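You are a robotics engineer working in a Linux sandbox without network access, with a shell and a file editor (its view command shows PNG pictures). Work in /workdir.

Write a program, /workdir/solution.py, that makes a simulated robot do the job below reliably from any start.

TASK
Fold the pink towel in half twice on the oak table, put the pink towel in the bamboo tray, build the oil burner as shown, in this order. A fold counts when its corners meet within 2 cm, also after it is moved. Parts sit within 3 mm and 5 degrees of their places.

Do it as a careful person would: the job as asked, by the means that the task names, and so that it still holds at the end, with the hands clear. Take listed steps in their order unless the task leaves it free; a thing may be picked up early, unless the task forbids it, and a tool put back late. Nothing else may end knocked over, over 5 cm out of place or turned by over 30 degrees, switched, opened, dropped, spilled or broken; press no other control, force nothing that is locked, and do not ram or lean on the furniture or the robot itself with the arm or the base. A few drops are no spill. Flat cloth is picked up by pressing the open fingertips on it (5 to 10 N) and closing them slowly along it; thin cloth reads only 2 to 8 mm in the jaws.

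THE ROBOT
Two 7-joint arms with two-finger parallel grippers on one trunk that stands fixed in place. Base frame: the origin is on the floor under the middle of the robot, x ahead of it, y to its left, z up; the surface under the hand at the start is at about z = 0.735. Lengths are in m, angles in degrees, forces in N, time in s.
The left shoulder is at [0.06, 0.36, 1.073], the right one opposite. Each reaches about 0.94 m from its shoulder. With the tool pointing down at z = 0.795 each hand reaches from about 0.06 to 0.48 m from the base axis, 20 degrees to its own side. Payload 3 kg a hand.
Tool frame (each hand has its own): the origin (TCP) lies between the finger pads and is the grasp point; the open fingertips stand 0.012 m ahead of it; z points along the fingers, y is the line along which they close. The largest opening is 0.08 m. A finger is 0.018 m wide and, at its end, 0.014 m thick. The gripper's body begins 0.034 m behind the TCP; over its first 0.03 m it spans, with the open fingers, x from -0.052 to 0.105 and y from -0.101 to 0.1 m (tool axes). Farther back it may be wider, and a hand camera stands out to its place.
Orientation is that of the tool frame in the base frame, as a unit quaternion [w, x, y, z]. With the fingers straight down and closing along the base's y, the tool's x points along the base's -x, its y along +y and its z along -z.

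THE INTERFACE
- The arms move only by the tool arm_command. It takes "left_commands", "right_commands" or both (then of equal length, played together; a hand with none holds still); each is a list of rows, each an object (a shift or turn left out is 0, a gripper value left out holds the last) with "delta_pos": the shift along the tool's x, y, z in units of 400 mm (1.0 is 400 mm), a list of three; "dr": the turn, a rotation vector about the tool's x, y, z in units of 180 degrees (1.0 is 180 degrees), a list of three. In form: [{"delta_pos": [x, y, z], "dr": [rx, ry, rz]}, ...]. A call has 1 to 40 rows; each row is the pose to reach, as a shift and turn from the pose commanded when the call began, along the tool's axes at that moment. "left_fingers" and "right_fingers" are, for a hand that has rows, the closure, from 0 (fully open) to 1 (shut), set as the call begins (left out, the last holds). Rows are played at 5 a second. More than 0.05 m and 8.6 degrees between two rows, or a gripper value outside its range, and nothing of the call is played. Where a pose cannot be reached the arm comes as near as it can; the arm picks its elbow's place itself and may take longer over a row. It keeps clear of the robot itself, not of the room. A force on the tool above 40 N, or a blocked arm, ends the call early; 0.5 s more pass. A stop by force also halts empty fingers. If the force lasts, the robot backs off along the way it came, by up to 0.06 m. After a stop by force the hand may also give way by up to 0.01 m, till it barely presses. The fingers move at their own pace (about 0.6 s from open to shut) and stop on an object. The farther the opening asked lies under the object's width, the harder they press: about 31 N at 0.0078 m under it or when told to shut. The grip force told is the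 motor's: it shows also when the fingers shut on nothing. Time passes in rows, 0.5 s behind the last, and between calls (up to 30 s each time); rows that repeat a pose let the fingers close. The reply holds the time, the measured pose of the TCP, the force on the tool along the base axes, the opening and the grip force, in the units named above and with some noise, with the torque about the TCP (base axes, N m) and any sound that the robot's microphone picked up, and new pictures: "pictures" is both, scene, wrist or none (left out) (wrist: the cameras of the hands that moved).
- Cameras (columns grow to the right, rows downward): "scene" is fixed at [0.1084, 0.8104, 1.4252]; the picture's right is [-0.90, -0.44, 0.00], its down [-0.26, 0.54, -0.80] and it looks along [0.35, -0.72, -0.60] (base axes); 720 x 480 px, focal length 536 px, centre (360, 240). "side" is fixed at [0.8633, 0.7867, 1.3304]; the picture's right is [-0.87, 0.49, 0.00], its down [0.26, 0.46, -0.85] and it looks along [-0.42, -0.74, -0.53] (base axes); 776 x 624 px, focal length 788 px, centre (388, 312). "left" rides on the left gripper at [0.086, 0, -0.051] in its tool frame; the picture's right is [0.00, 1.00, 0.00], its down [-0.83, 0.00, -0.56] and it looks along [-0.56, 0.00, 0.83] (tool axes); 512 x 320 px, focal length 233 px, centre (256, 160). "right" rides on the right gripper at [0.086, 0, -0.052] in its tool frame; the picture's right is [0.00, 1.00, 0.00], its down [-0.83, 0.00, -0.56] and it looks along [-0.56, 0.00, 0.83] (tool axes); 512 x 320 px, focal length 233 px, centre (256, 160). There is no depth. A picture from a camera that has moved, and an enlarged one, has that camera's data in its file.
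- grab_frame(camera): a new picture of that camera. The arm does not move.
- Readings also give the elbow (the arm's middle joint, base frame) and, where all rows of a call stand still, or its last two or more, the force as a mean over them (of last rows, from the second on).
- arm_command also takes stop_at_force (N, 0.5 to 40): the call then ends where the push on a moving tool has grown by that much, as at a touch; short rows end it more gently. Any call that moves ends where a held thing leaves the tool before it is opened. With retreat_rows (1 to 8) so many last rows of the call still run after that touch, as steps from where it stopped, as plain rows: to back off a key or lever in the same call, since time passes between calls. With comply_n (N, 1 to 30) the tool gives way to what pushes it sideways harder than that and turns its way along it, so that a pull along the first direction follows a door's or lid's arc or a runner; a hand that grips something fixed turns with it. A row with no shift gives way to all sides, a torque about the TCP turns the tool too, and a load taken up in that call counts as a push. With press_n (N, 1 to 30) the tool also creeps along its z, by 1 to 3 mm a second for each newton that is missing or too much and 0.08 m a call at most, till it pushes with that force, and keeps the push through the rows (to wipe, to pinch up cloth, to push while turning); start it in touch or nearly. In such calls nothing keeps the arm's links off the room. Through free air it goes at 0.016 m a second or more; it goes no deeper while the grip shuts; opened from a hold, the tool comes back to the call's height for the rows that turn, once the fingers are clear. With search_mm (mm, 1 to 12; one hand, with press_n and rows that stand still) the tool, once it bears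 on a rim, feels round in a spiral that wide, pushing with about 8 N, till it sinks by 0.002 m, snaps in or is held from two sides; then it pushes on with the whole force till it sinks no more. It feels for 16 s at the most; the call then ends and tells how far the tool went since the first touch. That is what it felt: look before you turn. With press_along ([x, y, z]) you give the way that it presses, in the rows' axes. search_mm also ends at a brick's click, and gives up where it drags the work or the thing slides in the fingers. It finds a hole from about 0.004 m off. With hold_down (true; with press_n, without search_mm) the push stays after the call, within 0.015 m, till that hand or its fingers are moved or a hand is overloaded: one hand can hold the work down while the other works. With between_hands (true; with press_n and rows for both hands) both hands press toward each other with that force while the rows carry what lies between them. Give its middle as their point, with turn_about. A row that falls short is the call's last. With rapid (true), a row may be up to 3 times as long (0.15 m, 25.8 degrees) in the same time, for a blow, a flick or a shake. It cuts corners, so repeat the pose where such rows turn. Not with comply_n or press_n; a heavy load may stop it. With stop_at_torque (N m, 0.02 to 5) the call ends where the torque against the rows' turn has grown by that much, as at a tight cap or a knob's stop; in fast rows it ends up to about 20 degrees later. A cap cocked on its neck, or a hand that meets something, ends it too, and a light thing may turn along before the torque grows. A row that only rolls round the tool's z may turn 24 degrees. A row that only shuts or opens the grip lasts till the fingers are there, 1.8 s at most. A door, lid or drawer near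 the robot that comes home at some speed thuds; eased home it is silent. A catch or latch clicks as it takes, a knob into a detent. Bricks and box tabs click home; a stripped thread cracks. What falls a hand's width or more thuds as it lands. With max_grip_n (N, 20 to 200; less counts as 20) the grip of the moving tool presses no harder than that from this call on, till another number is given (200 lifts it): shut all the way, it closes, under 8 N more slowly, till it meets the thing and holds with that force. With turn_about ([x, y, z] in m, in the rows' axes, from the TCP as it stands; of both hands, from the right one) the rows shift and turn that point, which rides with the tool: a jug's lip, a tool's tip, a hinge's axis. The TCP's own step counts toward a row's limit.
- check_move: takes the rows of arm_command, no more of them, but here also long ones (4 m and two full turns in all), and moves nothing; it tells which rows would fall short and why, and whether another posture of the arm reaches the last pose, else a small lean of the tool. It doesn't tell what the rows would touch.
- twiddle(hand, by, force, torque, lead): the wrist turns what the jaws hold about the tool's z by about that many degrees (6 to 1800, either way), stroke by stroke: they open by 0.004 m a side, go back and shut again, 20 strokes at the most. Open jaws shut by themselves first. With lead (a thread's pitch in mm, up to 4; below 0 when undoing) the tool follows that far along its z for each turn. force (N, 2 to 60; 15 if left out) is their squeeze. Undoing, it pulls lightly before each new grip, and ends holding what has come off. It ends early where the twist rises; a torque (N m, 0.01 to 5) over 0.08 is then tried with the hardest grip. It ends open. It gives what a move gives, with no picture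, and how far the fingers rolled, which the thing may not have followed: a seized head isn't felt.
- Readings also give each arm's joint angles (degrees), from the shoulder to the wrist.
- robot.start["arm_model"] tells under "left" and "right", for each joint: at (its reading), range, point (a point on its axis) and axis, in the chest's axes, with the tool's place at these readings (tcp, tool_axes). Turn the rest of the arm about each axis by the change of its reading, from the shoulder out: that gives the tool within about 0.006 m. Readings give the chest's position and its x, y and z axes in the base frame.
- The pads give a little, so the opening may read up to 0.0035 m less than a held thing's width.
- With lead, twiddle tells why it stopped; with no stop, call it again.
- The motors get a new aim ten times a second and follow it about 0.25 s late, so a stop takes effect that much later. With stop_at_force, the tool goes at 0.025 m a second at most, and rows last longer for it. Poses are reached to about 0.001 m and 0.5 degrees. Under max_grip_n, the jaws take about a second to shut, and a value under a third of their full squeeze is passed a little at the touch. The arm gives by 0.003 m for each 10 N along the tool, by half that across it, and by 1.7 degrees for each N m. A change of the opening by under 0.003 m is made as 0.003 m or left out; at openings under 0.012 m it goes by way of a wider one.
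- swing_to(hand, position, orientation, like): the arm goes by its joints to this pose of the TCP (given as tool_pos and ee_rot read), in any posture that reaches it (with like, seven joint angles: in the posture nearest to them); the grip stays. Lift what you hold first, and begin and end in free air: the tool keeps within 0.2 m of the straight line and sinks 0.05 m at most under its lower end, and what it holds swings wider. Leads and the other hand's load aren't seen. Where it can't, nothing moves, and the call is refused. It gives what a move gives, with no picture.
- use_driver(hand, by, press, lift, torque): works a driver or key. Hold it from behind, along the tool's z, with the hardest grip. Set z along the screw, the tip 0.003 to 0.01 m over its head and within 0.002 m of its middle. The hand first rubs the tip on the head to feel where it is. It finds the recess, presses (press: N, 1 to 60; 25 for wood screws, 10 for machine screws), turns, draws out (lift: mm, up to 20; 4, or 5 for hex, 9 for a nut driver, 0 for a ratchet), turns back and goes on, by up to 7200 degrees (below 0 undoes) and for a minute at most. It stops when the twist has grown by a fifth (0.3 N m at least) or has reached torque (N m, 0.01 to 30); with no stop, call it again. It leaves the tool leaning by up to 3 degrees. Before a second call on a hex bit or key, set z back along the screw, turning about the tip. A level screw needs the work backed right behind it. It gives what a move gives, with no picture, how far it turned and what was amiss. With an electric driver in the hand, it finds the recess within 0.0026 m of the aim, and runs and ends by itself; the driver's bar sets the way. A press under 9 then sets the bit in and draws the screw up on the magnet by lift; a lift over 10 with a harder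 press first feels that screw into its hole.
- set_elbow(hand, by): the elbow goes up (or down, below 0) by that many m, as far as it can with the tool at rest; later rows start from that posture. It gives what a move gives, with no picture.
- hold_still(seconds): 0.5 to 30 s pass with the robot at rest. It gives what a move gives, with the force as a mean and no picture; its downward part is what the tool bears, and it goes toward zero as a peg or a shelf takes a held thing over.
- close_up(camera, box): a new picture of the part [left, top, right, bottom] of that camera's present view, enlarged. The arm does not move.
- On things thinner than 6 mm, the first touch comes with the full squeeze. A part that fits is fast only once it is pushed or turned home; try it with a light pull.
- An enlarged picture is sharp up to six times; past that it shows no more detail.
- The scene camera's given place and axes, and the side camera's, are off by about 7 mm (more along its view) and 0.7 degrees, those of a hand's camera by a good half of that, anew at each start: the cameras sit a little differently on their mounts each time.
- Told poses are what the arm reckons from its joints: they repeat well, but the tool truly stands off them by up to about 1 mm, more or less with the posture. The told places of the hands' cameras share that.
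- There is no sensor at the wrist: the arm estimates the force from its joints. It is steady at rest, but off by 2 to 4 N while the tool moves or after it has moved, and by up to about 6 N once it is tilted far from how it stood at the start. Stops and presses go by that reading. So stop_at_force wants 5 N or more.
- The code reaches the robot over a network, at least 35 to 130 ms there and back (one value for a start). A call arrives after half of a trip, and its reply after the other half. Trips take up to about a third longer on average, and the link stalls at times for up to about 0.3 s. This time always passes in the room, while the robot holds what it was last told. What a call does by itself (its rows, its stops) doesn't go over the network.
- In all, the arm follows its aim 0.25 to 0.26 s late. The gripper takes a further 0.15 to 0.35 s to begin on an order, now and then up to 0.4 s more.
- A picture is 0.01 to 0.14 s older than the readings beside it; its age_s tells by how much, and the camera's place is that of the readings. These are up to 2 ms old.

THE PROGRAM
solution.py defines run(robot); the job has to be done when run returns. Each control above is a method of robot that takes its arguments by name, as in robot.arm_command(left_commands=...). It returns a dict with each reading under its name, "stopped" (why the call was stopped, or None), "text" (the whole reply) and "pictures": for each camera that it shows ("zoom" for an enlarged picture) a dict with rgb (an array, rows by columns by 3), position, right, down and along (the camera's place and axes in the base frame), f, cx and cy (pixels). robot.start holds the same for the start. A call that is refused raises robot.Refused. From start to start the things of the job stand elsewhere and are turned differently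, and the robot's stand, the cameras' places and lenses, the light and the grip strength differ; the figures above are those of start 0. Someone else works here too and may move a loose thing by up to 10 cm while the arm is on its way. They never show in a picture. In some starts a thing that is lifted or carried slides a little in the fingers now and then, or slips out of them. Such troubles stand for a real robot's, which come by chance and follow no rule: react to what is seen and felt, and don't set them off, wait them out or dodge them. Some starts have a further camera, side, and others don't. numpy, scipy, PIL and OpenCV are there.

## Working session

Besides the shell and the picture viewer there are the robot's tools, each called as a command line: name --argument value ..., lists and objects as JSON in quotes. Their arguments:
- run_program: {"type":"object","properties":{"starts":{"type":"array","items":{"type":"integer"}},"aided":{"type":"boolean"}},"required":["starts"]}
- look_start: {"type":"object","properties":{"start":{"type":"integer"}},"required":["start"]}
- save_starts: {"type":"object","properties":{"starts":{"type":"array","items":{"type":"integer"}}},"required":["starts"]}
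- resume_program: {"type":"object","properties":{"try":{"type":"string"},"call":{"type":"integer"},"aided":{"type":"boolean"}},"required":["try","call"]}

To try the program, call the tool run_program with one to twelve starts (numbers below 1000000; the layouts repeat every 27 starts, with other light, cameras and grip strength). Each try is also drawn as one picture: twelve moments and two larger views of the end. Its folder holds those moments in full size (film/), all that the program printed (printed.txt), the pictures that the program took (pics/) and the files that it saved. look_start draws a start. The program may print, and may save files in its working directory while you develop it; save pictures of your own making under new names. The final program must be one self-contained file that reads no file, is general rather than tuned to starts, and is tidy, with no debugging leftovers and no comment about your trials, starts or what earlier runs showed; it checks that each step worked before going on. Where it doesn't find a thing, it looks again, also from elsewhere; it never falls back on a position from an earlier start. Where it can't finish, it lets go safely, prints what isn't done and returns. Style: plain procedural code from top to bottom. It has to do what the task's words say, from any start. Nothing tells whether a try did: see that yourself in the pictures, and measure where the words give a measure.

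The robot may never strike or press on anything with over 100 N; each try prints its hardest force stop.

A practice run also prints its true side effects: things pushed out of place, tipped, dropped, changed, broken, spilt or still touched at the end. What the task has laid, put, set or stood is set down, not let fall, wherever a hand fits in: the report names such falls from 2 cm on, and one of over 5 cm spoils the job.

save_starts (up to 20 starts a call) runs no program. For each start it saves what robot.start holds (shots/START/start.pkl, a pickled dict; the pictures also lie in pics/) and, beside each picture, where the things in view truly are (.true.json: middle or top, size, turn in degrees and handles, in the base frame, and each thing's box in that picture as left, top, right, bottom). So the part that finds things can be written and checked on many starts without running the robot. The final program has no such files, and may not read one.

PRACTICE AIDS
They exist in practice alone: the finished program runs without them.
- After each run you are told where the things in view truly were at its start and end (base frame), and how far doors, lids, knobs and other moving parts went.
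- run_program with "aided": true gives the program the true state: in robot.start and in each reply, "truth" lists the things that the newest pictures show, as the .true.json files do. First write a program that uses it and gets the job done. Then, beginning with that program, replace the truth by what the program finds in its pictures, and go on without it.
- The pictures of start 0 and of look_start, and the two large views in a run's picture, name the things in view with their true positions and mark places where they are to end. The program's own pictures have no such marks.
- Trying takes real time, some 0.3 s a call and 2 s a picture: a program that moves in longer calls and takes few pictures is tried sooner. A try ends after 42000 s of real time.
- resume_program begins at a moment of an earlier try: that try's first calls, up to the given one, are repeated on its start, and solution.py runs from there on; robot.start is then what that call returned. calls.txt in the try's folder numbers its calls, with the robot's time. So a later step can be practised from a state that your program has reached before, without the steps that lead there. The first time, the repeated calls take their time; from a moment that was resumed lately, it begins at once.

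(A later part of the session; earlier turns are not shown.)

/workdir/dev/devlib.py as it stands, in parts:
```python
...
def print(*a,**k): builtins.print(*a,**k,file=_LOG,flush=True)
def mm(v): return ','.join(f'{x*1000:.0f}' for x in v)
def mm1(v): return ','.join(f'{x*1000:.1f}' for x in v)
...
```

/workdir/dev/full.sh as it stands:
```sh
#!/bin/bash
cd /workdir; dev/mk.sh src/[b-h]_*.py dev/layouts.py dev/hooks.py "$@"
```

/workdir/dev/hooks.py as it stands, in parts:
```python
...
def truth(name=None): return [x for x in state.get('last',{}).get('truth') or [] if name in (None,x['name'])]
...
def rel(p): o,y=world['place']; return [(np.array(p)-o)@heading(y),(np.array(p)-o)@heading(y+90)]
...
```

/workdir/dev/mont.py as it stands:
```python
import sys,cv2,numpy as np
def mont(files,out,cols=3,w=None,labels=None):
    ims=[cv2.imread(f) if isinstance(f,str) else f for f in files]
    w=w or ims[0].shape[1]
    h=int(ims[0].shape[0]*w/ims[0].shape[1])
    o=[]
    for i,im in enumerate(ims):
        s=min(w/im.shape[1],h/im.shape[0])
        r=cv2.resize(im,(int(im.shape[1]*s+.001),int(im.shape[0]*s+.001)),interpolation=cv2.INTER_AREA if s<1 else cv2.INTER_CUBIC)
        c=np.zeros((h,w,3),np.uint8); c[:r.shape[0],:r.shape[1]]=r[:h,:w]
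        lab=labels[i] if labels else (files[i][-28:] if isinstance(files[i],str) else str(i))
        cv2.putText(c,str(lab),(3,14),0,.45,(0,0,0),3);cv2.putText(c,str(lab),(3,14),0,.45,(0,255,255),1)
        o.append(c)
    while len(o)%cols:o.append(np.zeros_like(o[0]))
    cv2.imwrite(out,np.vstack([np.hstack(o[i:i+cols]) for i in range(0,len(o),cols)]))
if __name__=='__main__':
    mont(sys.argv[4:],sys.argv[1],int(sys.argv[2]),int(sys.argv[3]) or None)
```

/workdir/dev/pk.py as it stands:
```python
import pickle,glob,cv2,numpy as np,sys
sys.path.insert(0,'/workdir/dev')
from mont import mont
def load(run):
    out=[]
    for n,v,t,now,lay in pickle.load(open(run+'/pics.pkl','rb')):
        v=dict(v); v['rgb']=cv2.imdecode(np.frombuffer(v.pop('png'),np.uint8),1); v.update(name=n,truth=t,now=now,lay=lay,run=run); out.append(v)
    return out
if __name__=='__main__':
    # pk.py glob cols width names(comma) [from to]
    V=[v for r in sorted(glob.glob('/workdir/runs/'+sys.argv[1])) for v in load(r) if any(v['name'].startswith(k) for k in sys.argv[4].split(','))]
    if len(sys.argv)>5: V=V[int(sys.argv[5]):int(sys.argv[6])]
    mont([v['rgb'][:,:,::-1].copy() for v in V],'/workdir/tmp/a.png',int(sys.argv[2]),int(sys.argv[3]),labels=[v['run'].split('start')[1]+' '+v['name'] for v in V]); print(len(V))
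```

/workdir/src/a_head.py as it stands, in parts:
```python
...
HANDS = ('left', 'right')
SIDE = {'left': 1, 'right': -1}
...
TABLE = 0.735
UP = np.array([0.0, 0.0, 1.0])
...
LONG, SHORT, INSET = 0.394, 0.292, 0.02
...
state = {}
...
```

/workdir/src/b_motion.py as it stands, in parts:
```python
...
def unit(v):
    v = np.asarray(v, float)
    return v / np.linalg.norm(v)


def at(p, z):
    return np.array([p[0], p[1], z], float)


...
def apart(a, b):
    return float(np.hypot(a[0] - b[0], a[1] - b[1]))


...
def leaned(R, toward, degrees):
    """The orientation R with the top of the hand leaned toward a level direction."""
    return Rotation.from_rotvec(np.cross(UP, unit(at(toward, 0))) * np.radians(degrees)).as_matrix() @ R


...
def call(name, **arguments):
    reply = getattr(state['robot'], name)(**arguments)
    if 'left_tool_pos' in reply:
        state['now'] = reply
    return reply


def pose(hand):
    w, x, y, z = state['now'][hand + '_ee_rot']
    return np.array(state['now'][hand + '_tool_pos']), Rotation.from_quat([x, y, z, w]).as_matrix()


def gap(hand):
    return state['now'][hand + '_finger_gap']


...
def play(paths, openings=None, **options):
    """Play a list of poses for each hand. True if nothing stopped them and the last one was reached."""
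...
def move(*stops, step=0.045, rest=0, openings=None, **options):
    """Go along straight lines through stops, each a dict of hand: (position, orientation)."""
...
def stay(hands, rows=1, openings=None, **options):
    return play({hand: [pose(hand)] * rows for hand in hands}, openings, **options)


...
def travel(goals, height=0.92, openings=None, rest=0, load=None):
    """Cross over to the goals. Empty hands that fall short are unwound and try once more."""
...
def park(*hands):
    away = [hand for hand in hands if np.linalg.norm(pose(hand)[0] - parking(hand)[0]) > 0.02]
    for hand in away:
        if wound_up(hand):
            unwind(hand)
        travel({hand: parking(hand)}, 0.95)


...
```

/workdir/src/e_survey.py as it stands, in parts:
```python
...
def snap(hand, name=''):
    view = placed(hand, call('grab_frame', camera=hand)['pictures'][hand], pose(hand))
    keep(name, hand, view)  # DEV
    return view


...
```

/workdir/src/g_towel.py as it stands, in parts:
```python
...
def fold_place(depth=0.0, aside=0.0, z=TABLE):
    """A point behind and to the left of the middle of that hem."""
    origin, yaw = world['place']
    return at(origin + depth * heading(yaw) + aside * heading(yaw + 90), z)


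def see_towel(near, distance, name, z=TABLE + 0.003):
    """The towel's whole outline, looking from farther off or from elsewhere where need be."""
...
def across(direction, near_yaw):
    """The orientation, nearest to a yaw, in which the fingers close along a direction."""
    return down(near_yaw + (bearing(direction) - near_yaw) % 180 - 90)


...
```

View /workdir/tmp/a.png

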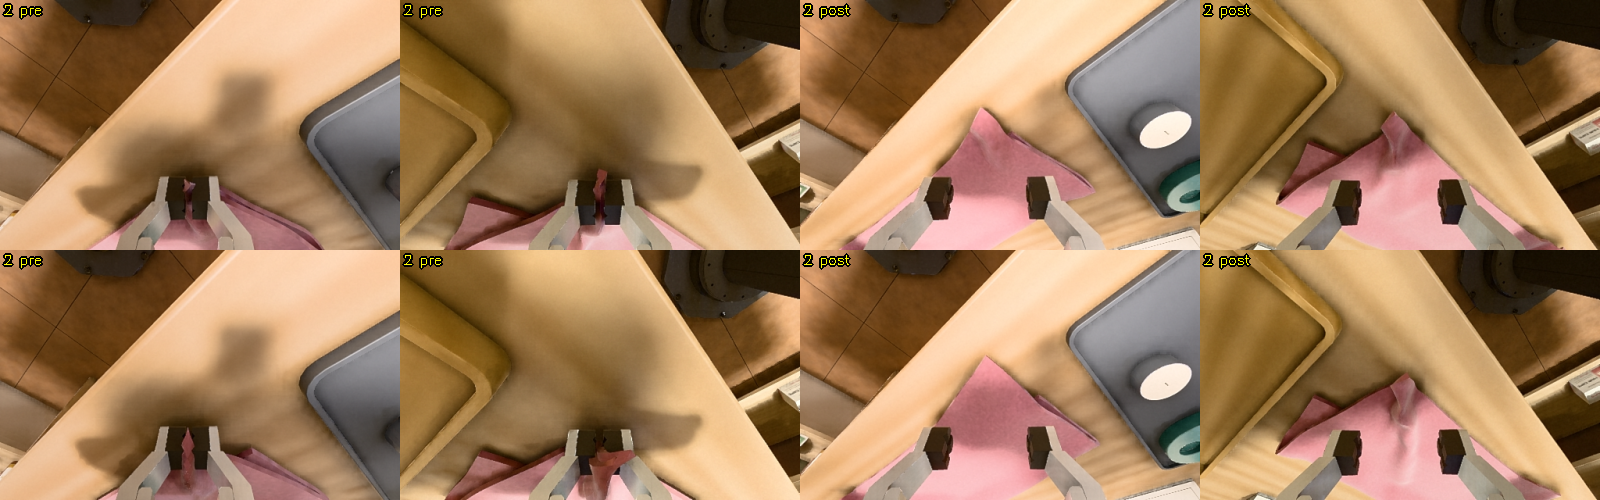

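```bash
cd /workdir && for f in x1 x2 x3 x4 x5 y1 z1 z2; do echo "#### $f"; cut -c1-220 dev/$f.py; done
```

```text
#### x1
def job(robot):
    begin(robot,2); b=world['bamboo']; h='right'
    c=rel('start',h); M=state['quad'].mean(0); print(mm(M))
    R=down(90); travel({'left':(np.array([M[0]+.03,M[1]+.3,.88]),down(-90,-25))},.9,{'left':.08})
    travel({h:(at(M,.80),R)},.88,{h:.08}); move({h:(at(M,.77),R)},step=.005,stop_at_force=8); stay([h],4,press_n=9); print('pressed',mm(pose(h)[0])); rel('pressed','left')
    for g in (.07,.06,.05,.04,.03,.02,0):
        stay([h],1,{h:g},press_n=9); print(mm(pose(h)[0]),mm1([gap(h)]),state['now']['right_grip_force'])
    rel('pinched','left'); grab(h,'pinched'); G=pose(h)[0]
    move({h:(G+UP*.04,R)},step=.01); rel('up4','left'); move({h:(G+UP*.1,R)},step=.01); rel('up10','left'); grab(h,'up10'); print(mm1([gap(h)]))
    move({h:(G+UP*.01,R)},step=.01); rel('down','left'); stay([h],3,press_n=6)
    for g in (.035,.045,.055,.065,.08): stay([h],1,{h:g},press_n=6); print(mm(pose(h)[0]),mm1([gap(h)]))
    rel('opened','left'); move({h:(G+UP*.12,R)},step=.02); rel('end','left'); grab(h,'end')
#### x2
def job(robot):
    begin(robot,2); b=world['bamboo']; f=world['front']; y0=b[1]+.155; yc=y0+.197; xe=f+.025
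    l,r,far=0,1,{0:3,1:2}
    P={h:pose(h) for h in HANDS}; w=apart(P['left'][0],P['right'][0])/2; RR={'left':down(-90),'right':down(90)}
    def both(x,w,z): return {h:(np.array([x,yc+SIDE[h]*w,z]),RR[h]) for h in HANDS}
    move({h:(at(P[h][0],.79),P[h][1]) for h in HANDS},both(xe+.1,w,.95),both(xe+.1,w,1.06),both(xe-.02,w,1.05),step=.035,rest=3)
    move(both(xe+.015,w,1.015),both(xe+.181,w,.875),step=.025); c=tow('half','right')
    A,B=c[far[l]],c[far[r]]; e=unit(at(A-B,0)); nn=np.array([-e[1],e[0],0]); RR={h:down(facing(h,nn,-90*SIDE[h])) for h in HANDS}
    def near_edge(s,z): return {h:(at((A+B)/2+SIDE[h]*w*e-nn*s,z),RR[h]) for h in HANDS}
    move(near_edge(.13,.862),near_edge(.08,.815),near_edge(.03,.772),step=.02); grab('left','down'); rel('down','right')
    move(near_edge(.022,.77),near_edge(.015,.768),step=.008,openings={h:.032 for h in HANDS}); grab('left','open'); rel('open','right')
    move(near_edge(-.03,.772),step=.012); grab('left','swept'); rel('swept','right'); move(near_edge(-.04,.84)); park('left')
    look('right',np.array([xe+.07,yc,TABLE]),.3,'fold1'); c=tow('fold1'); print('  F1',mm1((c[l]-c[far[l]])[:2]),mm1((c[r]-c[far[r]])[:2]))
    A=(c[r]+c[far[r]])/2; B=(c[l]+c[far[l]])/2; e=unit(at(A-B,0)); nn=np.array([e[1],-e[0],0]); D=.07; R0=down(facing('right',e,0))
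    pinch({'right':(A-D*nn,e,R0)},opening=.044,lean=8,out=.007,z=.742); c=tow(f'held','right'); G=pose('right')[0]
    def to_end(s,z): return {'right':(at(B-D*nn+e*s,z),R0)}
    move({'right':(at(G-.005*e,.785),R0)},to_end(.30,.86),to_end(.19,.915),step=.025); tow('top','right')
    move(to_end(.11,.85),to_end(.045,.782),step=.02); tow('down2','right')
    move(to_end(.035,.78),to_end(.015,.778),to_end(-.03,.782),to_end(-.04,.84),step=.015,openings={'right':.04})
    look('right',np.array([xe+.09,yc+.1,TABLE]),.25,'fold2'); c=rel('fold2',ref=3)
    q=state['quad']; q=q[np.argsort(q[:,1])[:2]]; U=q.mean(0); h='right'; R=down(facing(h,nn,90)); print('U',mm(U))
    travel({'left':(np.array([U[0],U[1]+.3,.90]),down(-90,-25))},.9,{'left':.08})
    ridge(h,U-.035*e,R); rel('pinched','left',3); grab(h,'pinched'); G=pose(h)[0]; R=down(90)
    move({h:(G+UP*.015,R)},{h:(np.array([b[0],b[1]+.19,.79]),R)},step=.015); rel('near','left',3)
    travel({'left':(np.array([b[0],b[1]+.4,.90]),down(-90,-25))},.9,{'left':.08})
    move({h:(np.array([b[0],b[1]+.15,.81]),R)},{h:(np.array([b[0],b[1]+.05,.805]),R)},step=.015); rel('over','left',3)
    move({h:(np.array([b[0],b[1]-.075,.785]),R)},step=.015); rel('in','left',3); stay([h],4,press_n=5)
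    for g in (.035,.05,.065,.08): stay([h],1,{h:g},press_n=5)
    rel('opened','left',3); move({h:(at(pose(h)[0],.86),R)},step=.02); park('left'); look(h,b,.3,'end'); rel('end',ref=3)
#### x3
def job(robot):
    begin(robot,2); b=world['bamboo']; f=world['front']; h='right'
    c=rel('start',h,3); q=state['quad']; q=q[np.argsort(q[:,1])[:2]]; U=q.mean(0); e=unit(at(np.cross(q[0]-q[1],UP),0)); e*=-np.sign(e[1]); print('U',mm(U),e)
    R=down(facing(h,e,0))
    travel({'left':(np.array([U[0],U[1]+.35,.90]),down(-90,-25))},.9,{'left':.08})
    pinch({h:(U,e,R)},opening=.07,lean=10,out=.012,z=.748); rel('pinched','left',3); grab(h,'pinched'); G=pose(h)[0]; R=down(0)
    move({h:(G+UP*.015+e*.02,R)},{h:(np.array([b[0],b[1]+.19,.79]),R)},step=.015); rel('near','left',3); grab(h,'near')
    travel({'left':(np.array([b[0],b[1]+.42,.90]),down(-90,-25))},.9,{'left':.08})
    move({h:(np.array([b[0],b[1]+.15,.80]),R)},{h:(np.array([b[0],b[1]+.05,.80]),R)},step=.015); rel('over','left',3); grab(h,'over')
    move({h:(np.array([b[0],b[1]-.04,.79]),R)},step=.015); rel('almost','left',3)
    move({h:(np.array([b[0],b[1]-.08,.778]),R)},step=.015); rel('in','left',3); grab(h,'in')
    stay([h],1,{h:.05}); rel('opened','left',3); move({h:(at(pose(h)[0],.86),R)},step=.02); park('left'); look(h,b,.3,'end'); rel('end',ref=3)
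#### x4
def job(robot):
    begin(robot,2); b=world['bamboo']; f=world['front']; h='right'
    c=rel('start',h,2); K=np.array([c[:,0].min(),c[:,1].min(),0]); d=heading(-135-2)
    R=down(43); p=K-.028*d
    travel({'left':(np.array([.42,.05,.90]),down(-90,-25))},.9,{'left':.08})
    travel({h:(at(p,.80),R)},.86,{h:.08}); grab(h,'above'); move({h:(at(p,.752),R)},step=.005,stop_at_force=8); stay([h],4,press_n=4); print(mm(pose(h)[0])); grab(h,'down')
    for g in (.065,.05,.035,0):
        stay([h],1,{h:g},press_n=4); rel(f'gap {mm1([gap(h)])} z {mm(pose(h)[0][2:])}',h)
    G=pose(h)[0]
    move({h:(at(G,.795),R)},step=.01); rel('up','left'); grab(h,'up')
    move({h:(np.array([.42,-.30,.805]),down(70))},{h:(np.array([.48,-.37,.805]),down(115))},step=.015); rel('over','left'); grab(h,'over')
    move({h:(np.array([.55,-.43,.80]),down(135))},{h:(np.array([.63,-.48,.775]),down(135))},step=.015); rel('in','left'); grab(h,'in')
    stay([h],1,{h:.08}); rel('opened',h); move({h:(at(pose(h)[0],.86),pose(h)[1])},step=.02); park('left'); look(h,b,.3,'end'); rel('end')
#### x5
def job(robot):
    begin(robot,2); h='right'
    def show(tag):
        grab(h,tag); c=np.array(truth('pink towel')[0]['own_corners']); print(tag,'z',mm1(pose(h)[0][2:]),'F',state['now']['right_contact_force'],'| L bottom',mm(c[3]),'top',mm(c[0]),'| R bottom',mm(c[2]),'top',mm(c[1]))
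    c=show('start'); R=down(90)
    for z,d in ((.7605,.015),(.759,.015),(.757,.015),(.759,-.02),(.757,-.02)):
        p=at(c[1]+[.03,.025,0],z); travel({h:(p+UP*.02,R)},.8,{h:0}); move({h:(p,R)},step=.005,rest=2); show(f'pressed {z}')
        move({h:(p-[d,0,0],R)},step=.003,rest=1); show(f'  dragged {d}'); move({h:(pose(h)[0]+UP*.04,R)},step=.01); c=show('  up')
#### y1
def J(t): print(t,[np.round(state['now'][h+'_joint angles']).astype(int).tolist() for h in HANDS],mm(pose('right')[0]),mm1([gap(h) for h in HANDS]),np.round(state['now']['right_contact_force'],0),state['now']['t'])
def run(robot):
    state.update(robot=robot,now=robot.start); J('start')
    for h in HANDS:
        r=call('set_elbow',hand=h,by=0.1); print(extra(r)); J('elbow')
    for z in (.8,.85,.9,1.0):
        move({h:(at(pose(h)[0],z),pose(h)[1]) for h in HANDS}); J(z)
    for z in (.9,.85,.8,.77):
        move({h:(at(pose(h)[0],z),pose(h)[1]) for h in HANDS}); J(z)
    for k in range(4):
        stay(HANDS,5); J('stay')
#### z1
MODE='open'
def corners(tag):
    call('grab_frame',camera='scene'); t=truth('pink towel')
    if not t: return print(tag,'unseen')
    c=np.array(t[0]['own_corners']); state.setdefault('o',np.argsort(c[:,2])); c=c[state['o']]
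    print(tag,mm([max(apart(p,q) for p in c for q in c)]),' '.join(mm(p-c[0]) for p in c[1:]))
def job():
    edge = see_towel(fold_place(0.05, -0.07), 0.27, 'packet', TABLE + 0.012); corners('before')
    hand, (centre, _) = 'right', world['bamboo']
    nr, fr, fl, nl = box_of(edge)[0]
    a, b, out = (nl, fl, unit(nl - nr)) if MODE == 'fold' else (nr, fr, unit(nr - nl))
    spot = edge[np.argmin(np.linalg.norm((edge - (a + b) / 2)[:, :2], axis=1))]
    R = across(out, 0)
    pinch_edge(hand, spot, out, R, marks_near(edge, spot), 0.05, 10, 0.008); corners('held')
    p = pose(hand)[0]; R1 = down(-90 if MODE == 'fold' else 90)
    move({hand: (at(p, 0.78), R)}, {hand: (at(p - 0.04 * out, 0.86), R)}, {hand: (at(p - 0.15 * out, 0.95), R)}, {hand: (at(p - 0.17 * out, 0.99), R)}, step=0.02); corners('up')
    move({hand: (at(centre - (0.11, 0, 0), 0.99), R1)}, step=0.025, rest=3); corners('over'); snap(hand,'top')
    move(*({hand: (at(centre + (x, 0, 0), z), R1)} for x, z in ((-0.115, 0.955), (-0.1, 0.935), (-0.04, 0.91), (0.02, 0.865), (0.06, 0.81), (0.075, 0.775))), step=0.015); corners('down'); snap(hand,'top')
    move(*({hand: (at(centre + (x, 0, 0), z), R1)} for x, z in ((0.08, 0.775), (0.1, 0.775), (0.14, 0.78), (0.15, 0.84))), step=0.015, openings={hand: 0.05})
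    measures(see_towel(world['bamboo'][0], 0.3, 'tray', TABLE + 0.017), LONG / 2, SHORT / 2); corners('after')
#### z2
def corners(tag,turned=False):
    call('grab_frame',camera='scene'); t=truth('pink towel')
    if not t: return print(tag,'unseen')
    c=np.array(t[0]['own_corners']); state.setdefault('o',np.argsort(c[:,2])); c=c[state['o']]; d=c-c[0]
    if turned: d=np.stack([d[:,1]*turned,-d[:,0]*turned,d[:,2]],1)
    print(tag,mm([max(apart(p,q) for p in c for q in c)]),' '.join(mm(p) for p in d[1:]),'| tcp',mm((c.mean(0)-pose('right')[0])@pose('right')[1]))
```

```bash
cd /workdir && cat > dev/x7.py <<'E'
def C(tag):
    call('grab_frame',camera='scene'); t=truth('pink towel')
    if not t: snap('left'); t=truth('pink towel')
    c=np.array(t[0]['own_corners'])
    if 'roles' not in state:
        l=np.argsort(c[:,1]); state['roles']=sorted(l[:2],key=lambda k:c[k,2])+sorted(l[2:],key=lambda k:-c[k,2])
    c=c[state['roles']]; q=np.array([rel(p) for p in c])
    print(tag,'BR',mm(q[0]),'R',mm(q[1]-q[0]),mm([c[1,2]-TABLE]),'| BL',mm(q[3]),'L',mm(q[2]-q[3]),mm([c[2,2]-TABLE]),'F',[state['now'][h+'_contact_force'] for h in HANDS]); return c
def job():
    c=C('start'); left,right=c[3],c[0]
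    along=unit(left-right); back=np.cross(along,UP); half=LONG/2-0.022
    def hem(short,z): return {h:(at((left+right)/2+SIDE[h]*half*along+short*back,z),across(back,-90*SIDE[h])) for h in HANDS}
    print(move(hem(-0.045,0.80),openings=dict.fromkeys(HANDS,0)),move(hem(-0.045,0.7485),step=0.015,rest=1)); C('down')
    for s in(-0.024,-0.016,-0.012):
        move(hem(s,0.7485),step=0.005,rest=1); C(f'push {s}')
        for h in HANDS: snap(h,'pre')
        move(hem(s-0.015,0.7485),step=0.005,rest=1); C('  back')
    move(hem(-0.035,0.8)); park('left'); see_towel(fold_place(0.07), 0.3, 'strip', TABLE + 0.006); C('end')
E
python3 dev/res.py '058_start3' strip 0 dev/x7.py; sed -n 106,115p runs/058_start3/calls.txt | cut -c1-150
```

```text
058_start3 call 113 t 214.7
106 202.3 s grab_frame
107 202.4 s grab_frame
108 203.6 s arm_command
109 205.0 s arm_command
110 207.1 s arm_command
111 210.9 s arm_command
112 214.7 s arm_command
113 214.8 s grab_frame
114 217.1 s arm_command
115 217.2 s grab_frame
```

resume_program --try "058_start3" --call 110 --aided true

```text
start 3: the program ran to its end; ended at 229 s after 27 calls; force stops 0; side effects: none; picture: runs/060_start3/film.png
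truly, at the start (base frame, m): pink towel middle [0.664, -0.053, 0.754], its own corners [[0.632, 0.008, 0.738], [0.572, -0.136, 0.738], [0.796, -0.106, 0.739], [0.701, 0.097, 0.739]], 34% lying open; oak table top [0.785, -0.04, 0.735], turned -90.0 degrees; bamboo tray top [0.645, -0.385, 0.74], turned -90.0 degrees; burner base middle [0.774, 0.249, 0.746], turned -126.0 degrees; unlit tealight middle [0.62, 0.436, 0.743], turned 129.0 degrees; burner chimney middle [0.631, 0.248, 0.773], turned -55.0 degrees; oil dish middle [0.561, 0.133, 0.746], turned 68.0 degrees; geranium oil bottle middle [0.709, 0.485, 0.765], turned -51.0 degrees; geranium oil bottle middle [0.524, 0.521, 0.765], turned -18.0 degrees; burner parts tray middle [0.708, 0.247, 0.739], turned -99.0 degrees; bamboo tray middle [0.645, -0.385, 0.745], turned -90.0 degrees; till cash key middle [0.359, 0.687, 1.074], slid to -0.0 (shut 0.0, open 0.002)
truly, at the end (base frame, m): pink towel middle [0.543, -0.065, 0.742], its own corners [[0.48, 0.137, 0.739], [0.486, -0.26, 0.74], [0.476, -0.261, 0.742], [0.473, 0.127, 0.741]], 51% lying open; oak table top [0.785, -0.04, 0.735], turned -90.0 degrees; bamboo tray top [0.645, -0.385, 0.74], turned -90.0 degrees; burner base middle [0.774, 0.249, 0.746], turned -126.0 degrees; unlit tealight middle [0.62, 0.436, 0.743], turned 129.0 degrees; burner chimney middle [0.627, 0.321, 0.773], turned -54.0 degrees; oil dish middle [0.525, 0.241, 0.745], turned 167.0 degrees; geranium oil bottle middle [0.709, 0.485, 0.765], turned -51.0 degrees; geranium oil bottle middle [0.524, 0.521, 0.765], turned -18.0 degrees; till cash key middle [0.359, 0.687, 1.074], slid to -0.0 (shut 0.0, open 0.002); burner parts tray middle [0.708, 0.247, 0.739], turned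 -99.0 degrees; bamboo tray middle [0.645, -0.385, 0.745], turned -90.0 degrees; till cash drawer middle [0.24, 0.735, 0.956], slid to 0.0 (shut 0.0, open 0.3); oil burner leaflet middle [1.007, -0.116, 0.868], turned -93.0 degrees
truly, parts that move: till cash key slides from 0 (shut) to 2 (open) mm: -0 at the start, -0 to -0 on the way, -0 at the end; till cash drawer slides from 0 (shut) to 300 (open) mm: 0 at the start, 0 to 0 on the way, 0 at the end
```

```bash
cd /workdir && cat runs/060*/log.txt | cut -c1-200
```

```text
start BR 12,-200 R -18,-4 5 | BL 7,196 L -16,-10 10 F [[-1.3, 0.0, 1.5], [-0.3, -0.4, 0.1]]
True True
down BR 12,-200 R -18,-4 5 | BL 7,196 L -16,-10 10 F [[-0.4, 0.3, 1.8], [-0.6, -0.8, -0.9]]
push -0.024 BR 14,-201 R -12,-3 4 | BL 8,196 L -10,-9 9 F [[-1.0, 0.3, -0.3], [-0.7, -1.3, -0.1]]
  back BR 13,-201 R -17,-2 6 | BL 8,196 L -15,-10 8 F [[0.7, 1.0, 1.1], [-0.5, 0.0, -2.1]]
push -0.016 BR 17,-201 R -7,-2 6 | BL 9,196 L -2,-10 8 F [[-1.4, -0.4, 0.0], [-1.5, 0.5, -0.2]]
  back BR 14,-201 R -12,-1 6 | BL 8,196 L -9,-10 9 F [[-0.4, -0.8, 0.2], [-0.2, -0.1, 0.0]]
push -0.012 BR 22,-201 R -7,-1 6 | BL 12,195 L -1,-9 9 F [[-0.5, 0.3, 2.5], [-0.6, -0.4, -0.1]]
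  back BR 15,-201 R -10,-1 7 | BL 9,196 L -7,-10 6 F [[0.5, -0.3, 1.2], [-1.4, -0.2, -0.9]]
@26 STRIP L -7,-10 R -10,-1
end BR 15,-201 R -10,-1 7 | BL 9,196 L -7,-10 6 F [[-1.4, 0.2, -0.1], [-0.5, 0.1, -0.9]]
END t 229.0 calls 27
```

```bash
cd /workdir && python3 - <<'E'
s=open('dev/x7.py').read()
s=s.replace("half=LONG/2-0.022","half=LONG/2-0.016").replace("for s in(-0.024,-0.016,-0.012):","for s in(-0.010,-0.004,0.002,0.008):").replace("move(hem(s-0.015,0.7485),step=0.005,rest=1)","move(hem(s-0.02,0.7485),step=0.005,rest=1)")
open('dev/x7.py','w').write(s)
E
python3 dev/res.py '058_start3' strip 0 dev/x7.py
```

```text
058_start3 call 113 t 214.7
```

resume_program --try "058_start3" --call 110 --aided true

```text
start 3: the program ran to its end; ended at 237 s after 33 calls; force stops 0; side effects: none; picture: runs/061_start3/film.png
truly, at the start (base frame, m): pink towel middle [0.664, -0.053, 0.754], its own corners [[0.632, 0.008, 0.738], [0.572, -0.136, 0.738], [0.796, -0.106, 0.739], [0.701, 0.097, 0.739]], 34% lying open; oak table top [0.785, -0.04, 0.735], turned -90.0 degrees; bamboo tray top [0.645, -0.385, 0.74], turned -90.0 degrees; burner base middle [0.774, 0.249, 0.746], turned -126.0 degrees; unlit tealight middle [0.62, 0.436, 0.743], turned 129.0 degrees; burner chimney middle [0.631, 0.248, 0.773], turned -55.0 degrees; oil dish middle [0.561, 0.133, 0.746], turned 68.0 degrees; geranium oil bottle middle [0.709, 0.485, 0.765], turned -51.0 degrees; geranium oil bottle middle [0.524, 0.521, 0.765], turned -18.0 degrees; burner parts tray middle [0.708, 0.247, 0.739], turned -99.0 degrees; bamboo tray middle [0.645, -0.385, 0.745], turned -90.0 degrees; till cash key middle [0.359, 0.687, 1.074], slid to -0.0 (shut 0.0,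 open 0.002)
truly, at the end (base frame, m): pink towel middle [0.548, -0.066, 0.742], its own corners [[0.498, 0.134, 0.739], [0.489, -0.258, 0.738], [0.485, -0.258, 0.743], [0.492, 0.127, 0.74]], 49% lying open; oak table top [0.785, -0.04, 0.735], turned -90.0 degrees; bamboo tray top [0.645, -0.385, 0.74], turned -90.0 degrees; burner base middle [0.774, 0.249, 0.746], turned -126.0 degrees; unlit tealight middle [0.62, 0.436, 0.743], turned 129.0 degrees; burner chimney middle [0.627, 0.321, 0.773], turned -54.0 degrees; oil dish middle [0.525, 0.241, 0.745], turned 167.0 degrees; geranium oil bottle middle [0.709, 0.485, 0.765], turned -51.0 degrees; geranium oil bottle middle [0.524, 0.521, 0.765], turned -18.0 degrees; till cash key middle [0.359, 0.687, 1.074], slid to -0.0 (shut 0.0, open 0.002); burner parts tray middle [0.708, 0.247, 0.739], turned -99.0 degrees; bamboo tray middle [0.645, -0.385, 0.745], turned -90.0 degrees; till cash drawer middle [0.24, 0.735, 0.956], slid to 0.0 (shut 0.0, open 0.3); oil burner leaflet middle [1.007, -0.116, 0.868], turned -93.0 degrees
truly, parts that move: till cash key slides from 0 (shut) to 2 (open) mm: -0 at the start, -0 to -0 on the way, -0 at the end; till cash drawer slides from 0 (shut) to 300 (open) mm: 0 at the start, 0 to 0 on the way, 0 at the end
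```

```bash
cd /workdir && cat runs/061*/log.txt | cut -d F -f1;  python3 dev/pk.py '061*' 4 400 pre,strip
```

```text
start BR 12,-200 R -18,-4 5 | BL 7,196 L -16,-10 10 
True True
down BR 12,-200 R -18,-4 5 | BL 7,196 L -16,-10 10 
push -0.01 BR 25,-202 R -6,-1 6 | BL 16,193 L -2,-7 10 
  back BR 16,-201 R -10,-2 7 | BL 11,194 L -11,-8 5 
push -0.004 BR 31,-201 R -5,-1 6 | BL 24,194 L -4,-8 5 
  back BR 15,-201 R -7,0 7 | BL 15,194 L -6,-8 5 
push 0.002 BR 36,-201 R -4,0 7 | BL 29,194 L -4,-8 5 
  back BR 16,-201 R -4,1 8 | BL 20,193 L -6,-7 5 
push 0.008 BR 44,-199 R -4,0 7 | BL 36,193 L -5,-7 5 
  back BR 19,-199 R -4,0 8 | BL 27,193 L -6,-7 5 
@32 STRIP L -6,-7 R -4,0
end BR 18,-199 R -4,0 8 | BL 27,193 L -6,-7 5 
END t 236.4 calls 33
9
```

View /workdir/tmp/a.png

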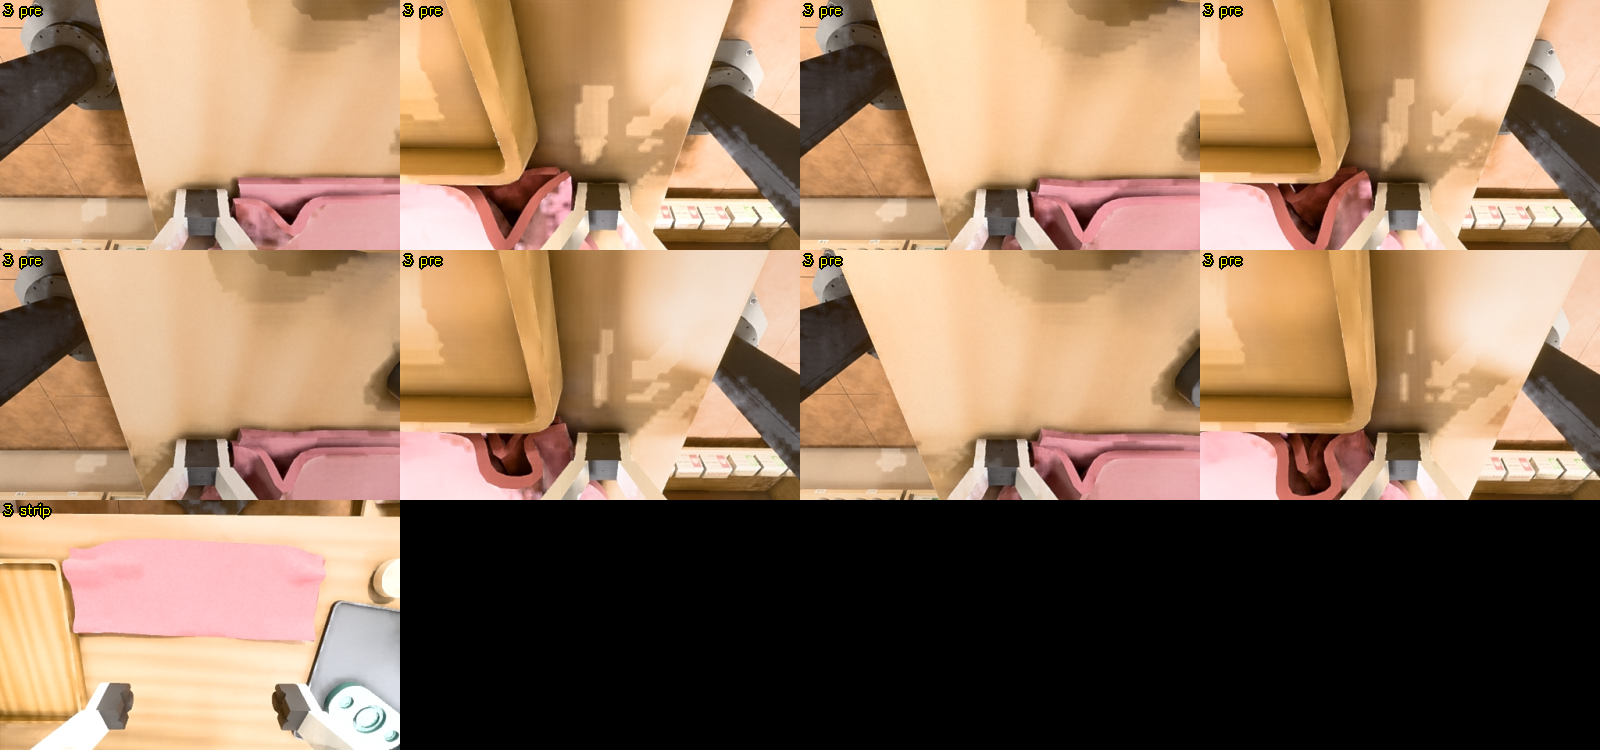

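```bash
cd /workdir && grep -n "pinch(" dev/*.py | cut -c1-210 | head -30; grep -n -A14 "^def pinch" dev/kit.py dev/k1.py | cut -c1-230 | head -50
```

```text
dev/c0.py:4:def pinch(pts,opening=.04,force=7,mode='press'):
dev/c0.py:31:def pinch(pts,opening=.04,force=7,shut=1):
dev/c0.py:50:def edge_pinch(spec,opening=.04,roll=5,out=.005,shuts=(.3,.6,1),z=.74):
dev/c0.py:68:def edge_pinch(spec,opening=.04,roll=5,out=.005,gaps=(.03,.02,.01),z=.74,pin=1.0,force=6):
dev/e10.py:13:    G=edge_pinch({'left':(c[0]-.02*e,n,-90),'right':(c[1]+.02*e,n,90)})
dev/e10.py:26:    G=edge_pinch({'right':(B+.06*n,-e,0)},opening=.044,roll=8,z=.742,out=.007,gaps=(.034,.024,.014))['right']
dev/e11.py:8:    G=edge_pinch({'right':(B+D*n,-e,0)},opening=.044,roll=8,z=.742,out=.007,gaps=(.034,.024,.014))['right']
dev/e4.py:10:    pinch({'left':(L,down(-70)),'right':(R,down(70))})
dev/e5.py:9:        pinch({'left':(L,RL),'right':(R,RR)},op)
dev/e6.py:9:    pinch({'left':(L,RL),'right':(R,RR)},.04,shut={'left':1,'right':.92})
dev/e8.py:10:    pinch({'left':(P3(L,.742),down(-70)),'right':(P3(R,.742),down(70))})
dev/e8.py:22:    G=edge_pinch({'left':(c[0]-.02*e,n,-90),'right':(c[1]+.02*e,n,90)})
dev/e8.py:33:    G=edge_pinch({'right':(B+.055*n,-e,0)},opening=.05,roll=8,z=.742)['right']
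dev/e8.py:44:    G=edge_pinch({'right':(A+.055*n,e,0)},opening=.07,roll=11,z=.746)['right']
dev/e9.py:6:    G=edge_pinch({'left':(c[0]-.02*e,n,-90),'right':(c[1]+.02*e,n,90)})
dev/k1.py:51:def pinch(spec,opening=.04,lean=5,out=.005,z=.74,force=6,n=3):
dev/k1.py:95:    pinch(spec,out=.003)
dev/k1.py:107:    pinch({'left':(c[l]-.02*e,nn,down(facing('left',nn,-90))),'right':(c[r]+.02*e,nn,down(facing('right',nn,90)))})
dev/k1.py:119:    pinch({'right':(A-D*nn,e,R0)},opening=.044,lean=8,out=.007,z=.742); c=tow(f'held D={D}'); B=(c[r]+c[far[r]])/2; G=pose('right')[0]
dev/k1.py:131:    pinch({'right':(p,out,R0)},opening=.066,lean=11,out=.01,z=.746); c=tow(f'held4 L={L}'); print('  H4',spread(c)); G=pose('right')[0]; top=.745+L
dev/kit.py:28:def pinch(spec,opening=.04,lean=5,out=.005,z=.74,force=6,n=3):
dev/x2.py:15:    pinch({'right':(A-D*nn,e,R0)},opening=.044,lean=8,out=.007,z=.742); c=tow(f'held','right'); G=pose('right')[0]
dev/x3.py:6:    pinch({h:(U,e,R)},opening=.07,lean=10,out=.012,z=.748); rel('pinched','left',3); grab(h,'pinched'); G=pose(h)[0]; R=down(0)
dev/kit.py:28:def pinch(spec,opening=.04,lean=5,out=.005,z=.74,force=6,n=3):
dev/kit.py-29-    g={h:(at(p-(opening/2-out)*nn,z+.011),leaned(R,nn,lean)) for h,(p,nn,R) in spec.items()}
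dev/kit.py-30-    travel({h:(p+UP*.028,R) for h,(p,R) in g.items()},.86,{h:opening for h in g})
dev/kit.py-31-    move({h:(p+UP*.004,R) for h,(p,R) in g.items()},step=.005,stop_at_force=8)
dev/kit.py-32-    stay(g,3,press_n=force)
dev/kit.py-33-    d=(opening-2*(z-.735))/(n+1) if z>.741 else .01
dev/kit.py-34-    for k in range(1,n+1):
dev/kit.py-35-        play({h:[(pose(h)[0]-spec[h][1]*d/2*s,pose(h)[1]) for s in (.5,1)] for h in g},{h:opening-k*d for h in g},press_n=force)
dev/kit.py-36-    stay(g,1,{h:0 for h in g},press_n=force)
dev/kit.py-37-    print('pinched',' | '.join(mm(pose(h)[0])+' gap '+mm1([gap(h)]) for h in g))
dev/kit.py-38-def ridge(h,p,R,opening=.08,force=9):
dev/kit.py-39-    travel({h:(at(p,.80),R)},.86,{h:opening}); move({h:(at(p,.768),R)},step=.005,stop_at_force=8); stay([h],4,press_n=force); z=pose(h)[0][2]
dev/kit.py-40-    for g in np.arange(opening-.012,.025,-.012): stay([h],1,{h:g},press_n=force)
dev/kit.py-41-    stay([h],1,{h:0},press_n=force); print('ridge',mm([z]),mm(pose(h)[0]),'gap',mm1([gap(h)]))
--
dev/k1.py:51:def pinch(spec,opening=.04,lean=5,out=.005,z=.74,force=6,n=3):
dev/k1.py-52-    # hand -> (edge point, outward normal, R)
dev/k1.py-53-    g={h:(at(p-(opening/2-out)*nn,z+.011),leaned(R,nn,lean)) for h,(p,nn,R) in spec.items()}
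dev/k1.py-54-    travel({h:(p+UP*.028,R) for h,(p,R) in g.items()},.86,{h:opening for h in g})
dev/k1.py-55-    move({h:(p+UP*.004,R) for h,(p,R) in g.items()},step=.005,stop_at_force=8)
dev/k1.py-56-    stay(g,3,press_n=force)
dev/k1.py-57-    for h in g: grab(h,'pressed')
dev/k1.py-58-    d=(opening-2*(z-.735))/(n+1) if z>.741 else .01
dev/k1.py-59-    for k in range(1,n+1):
dev/k1.py-60-        play({h:[(pose(h)[0]-spec[h][1]*d/2*s,pose(h)[1]) for s in (.5,1)] for h in g},{h:opening-k*d for h in g},press_n=force)
dev/k1.py-61-    stay(g,1,{h:0 for h in g},press_n=force)
dev/k1.py-62-    for h in g: grab(h,'pinched')
dev/k1.py-63-    print('pinched',' | '.join(mm(pose(h)[0])+' gap '+mm1([gap(h)]) for h in g))
dev/k1.py-64-def first_grasp(e,i,j):
dev/k1.py-65-    spec={}; pts=obstacles(); ends=sorted((i,j),key=lambda k:-e[k,1])
```

```bash
cd /workdir && cat > dev/x8.py <<'E'
def near_corners(look='left'):
    snap(look,'z'); c=np.array(truth('pink towel')[0]['own_corners'])
    if 'idx' not in state:
        n=np.argsort(c[:,0])[:2]; state['idx']=n[np.argsort(-c[n,1])]
    return c[state['idx']]
def trial(opening,beyond,leans,inset=0.02,force=6,pic=True):
    c=near_corners(); along=unit(at(c[0]-c[1],0)); back=np.cross(along,UP)
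    R={h:across(back,-90*SIDE[h]) for h in HANDS}
    P={h:at(c[k]-SIDE[h]*inset*along+(opening/2-beyond-0.002)*back,0.751) for k,h in enumerate(HANDS)}
    G={h:leaned(R[h],-back,leans[0]) for h in HANDS}
    travel({h:(at(P[h],0.78),G[h]) for h in HANDS},0.8,dict.fromkeys(HANDS,opening),rest=1)
    move({h:(P[h]+UP*.012,G[h]) for h in HANDS}); move({h:(P[h]+UP*.003,G[h]) for h in HANDS},step=.003,stop_at_force=8)
    stay(HANDS,3,press_n=force)
    n=len(leans)-1; stroke=(opening-0.012)/(n+.2); g=opening
    for k in range(1,n+1):
        paths={}
        for h in HANDS:
            p,Rn=pose(h); dl=leans[k]-leans[k-1]
            paths[h]=[(p+back*stroke*s/2-UP*np.radians(dl)*s*(g-stroke)/2,leaned(Rn,-back,dl*s)) for s in(.5,1)]
        g-=stroke; play(paths,dict.fromkeys(HANDS,g),press_n=force)
    stay(HANDS,1,dict.fromkeys(HANDS,0),press_n=force,max_grip_n=200)
    gaps=[gap(h) for h in HANDS]; half=apart(pose('left')[0],pose('right')[0])/2; mid=(c[0]+c[1])/2
    mid=mid-back*np.clip(rel(mid)[0]-0.005,-.02,.02)
    def hem(s,z): return {h:(at(mid+SIDE[h]*half*along+s*back,z),R[h]) for h in HANDS}
    move({h:(pose(h)[0]+UP*.02,pose(h)[1]) for h in HANDS},hem(0.07,0.81),hem(0.03,0.768),step=.02)
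    if pic:
        for h in HANDS: snap(h,'pre')
    c0=near_corners()
    move(hem(0.022,0.766),hem(0.015,0.764),step=0.008,openings=dict.fromkeys(HANDS,0.032)); move(hem(-0.03,0.768),step=.012); move(hem(-0.03,0.8))
    c1=near_corners()
    print('T',opening,beyond,leans,inset,*(f"| g {mm1([gaps[k]])} pre {mm([(c0[k]-mid)@back,c0[k,2]-TABLE])} post {mm([(c1[k]-mid)@back,(c1[k]-c[k])@along*SIDE[h],c1[k,2]-TABLE])}" for k,h in enumerate(HANDS)))
def job():
    park('right')
    for a in TRIALS: trial(*a)
E
cat > tmp/tr.py <<'E'
TRIALS=[(.04,.005,(5,5,5,5))]*2+[(.03,.004,(7,7,7))]*2+[(.026,.004,(8,8,8))]*2+[(.03,.004,(8,0,-4))]*2+[(.034,.004,(7,0,-3,-3))]*2
E
python3 dev/res.py '058_start2' spread -1 dev/x8.py tmp/tr.py
```

```text
058_start2 call 110 t 221.0
```

resume_program --try "058_start2" --call 110 --aided true

```text
start 2: the program ran to its end; ended at 447 s after 180 calls; force stops 0; side effects: none; picture: runs/062_start2/film.png
truly, at the start (base frame, m): pink towel middle [0.55, -0.074, 0.754], its own corners [[0.551, -0.006, 0.738], [0.428, -0.101, 0.738], [0.634, -0.185, 0.74], [0.641, 0.035, 0.741]], 34% lying open; oak table top [0.685, -0.09, 0.735], turned -90.0 degrees; bamboo tray top [0.545, -0.435, 0.74], turned -90.0 degrees; burner base middle [0.613, 0.245, 0.746], turned -90.0 degrees; unlit tealight middle [0.49, 0.094, 0.743], turned -142.0 degrees; burner chimney middle [0.748, 0.223, 0.769], turned -14.0 degrees; oil dish middle [0.482, 0.295, 0.749], turned 95.0 degrees; geranium oil bottle middle [0.432, 0.41, 0.765], turned -139.0 degrees; geranium oil bottle middle [0.462, 0.034, 0.765], turned 160.0 degrees; burner parts tray middle [0.535, 0.255, 0.739], turned -90.0 degrees; bamboo tray middle [0.545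, -0.435, 0.745], turned -90.0 degrees; oil burner leaflet middle [0.824, -0.043, 0.868], turned -93.0 degrees
truly, at the end (base frame, m): pink towel middle [0.49, -0.093, 0.739], its own corners [[0.561, 0.101, 0.755], [0.575, -0.288, 0.756], [0.35, -0.289, 0.74], [0.34, 0.094, 0.738]], 88% lying open; oak table top [0.685, -0.09, 0.735], turned -90.0 degrees; bamboo tray top [0.545, -0.435, 0.74], turned -90.0 degrees; burner base middle [0.613, 0.245, 0.746], turned -90.0 degrees; unlit tealight middle [0.486, 0.188, 0.747], turned 98.0 degrees; burner chimney middle [0.748, 0.223, 0.769], turned -14.0 degrees; oil dish middle [0.482, 0.295, 0.749], turned 95.0 degrees; geranium oil bottle middle [0.432, 0.41, 0.765], turned -139.0 degrees; geranium oil bottle middle [0.528, 0.387, 0.765], turned 160.0 degrees; bamboo tray middle [0.545, -0.435, 0.745], turned -90.0 degrees; burner parts tray middle [0.535, 0.255, 0.739], turned -90.0 degrees
```

```bash
cd /workdir && cat runs/062*/log.txt | cut -c1-200; cat > dev/g9.py <<'E'
import sys,glob,re; sys.path.insert(0,'/workdir/dev')
from pk import load
from mont import mont
V=[v for r in sorted(glob.glob('/workdir/runs/'+sys.argv[1])) for v in load(r) if v['name']==sys.argv[2]]
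mont([v['rgb'][170:320,166:346,::-1][:,::1 if v['hand']=='left' else -1].copy() for v in V],'/workdir/tmp/a.png',8,190,labels=[f"{k//2}{v['hand'][0]}" for k,v in enumerate(V)])
E
python3 dev/g9.py '062*' pre
```

```text
T 0.04 0.005 (5, 5, 5, 5) 0.02 | g 5.6 pre 29,39 post -11,-8,3 | g 6.3 pre 28,30 post -6,1,5
T 0.04 0.005 (5, 5, 5, 5) 0.02 | g 5.2 pre 29,23 post -14,-4,3 | g 4.1 pre 29,25 post -9,2,7
T 0.03 0.004 (7, 7, 7) 0.02 | g 7.0 pre 29,18 post 1,7,3 | g 6.3 pre 29,20 post -19,-7,4
T 0.03 0.004 (7, 7, 7) 0.02 | g 6.3 pre 30,25 post -39,-3,3 | g 5.2 pre 30,19 post -19,-2,3
  [@82 stopped in row 3 (left hand): the held thing left the tool]
T 0.026 0.004 (8, 8, 8) 0.02 | g 1.9 pre -11,9 post -12,2,9 | g 0.0 pre -17,3 post -17,1,3
  [@99 stopped in row 3 (right hand): the held thing left the tool]
T 0.026 0.004 (8, 8, 8) 0.02 | g 1.9 pre 7,40 post -20,5,10 | g 4.4 pre -19,3 post -19,-1,3
T 0.03 0.004 (8, 0, -4) 0.02 | g 2.6 pre 30,39 post -29,-4,3 | g 3.7 pre 29,32 post -26,1,3
T 0.03 0.004 (8, 0, -4) 0.02 | g 3.0 pre 29,20 post -21,-1,3 | g 3.7 pre 28,26 post -24,-0,3
T 0.034 0.004 (7, 0, -3, -3) 0.02 | g 3.3 pre 28,17 post -19,1,3 | g 3.0 pre 30,33 post -24,-0,3
T 0.034 0.004 (7, 0, -3, -3) 0.02 | g 4.4 pre 29,21 post -23,-1,3 | g 4.8 pre 30,34 post -25,-1,5
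END t 447.3 calls 180
```

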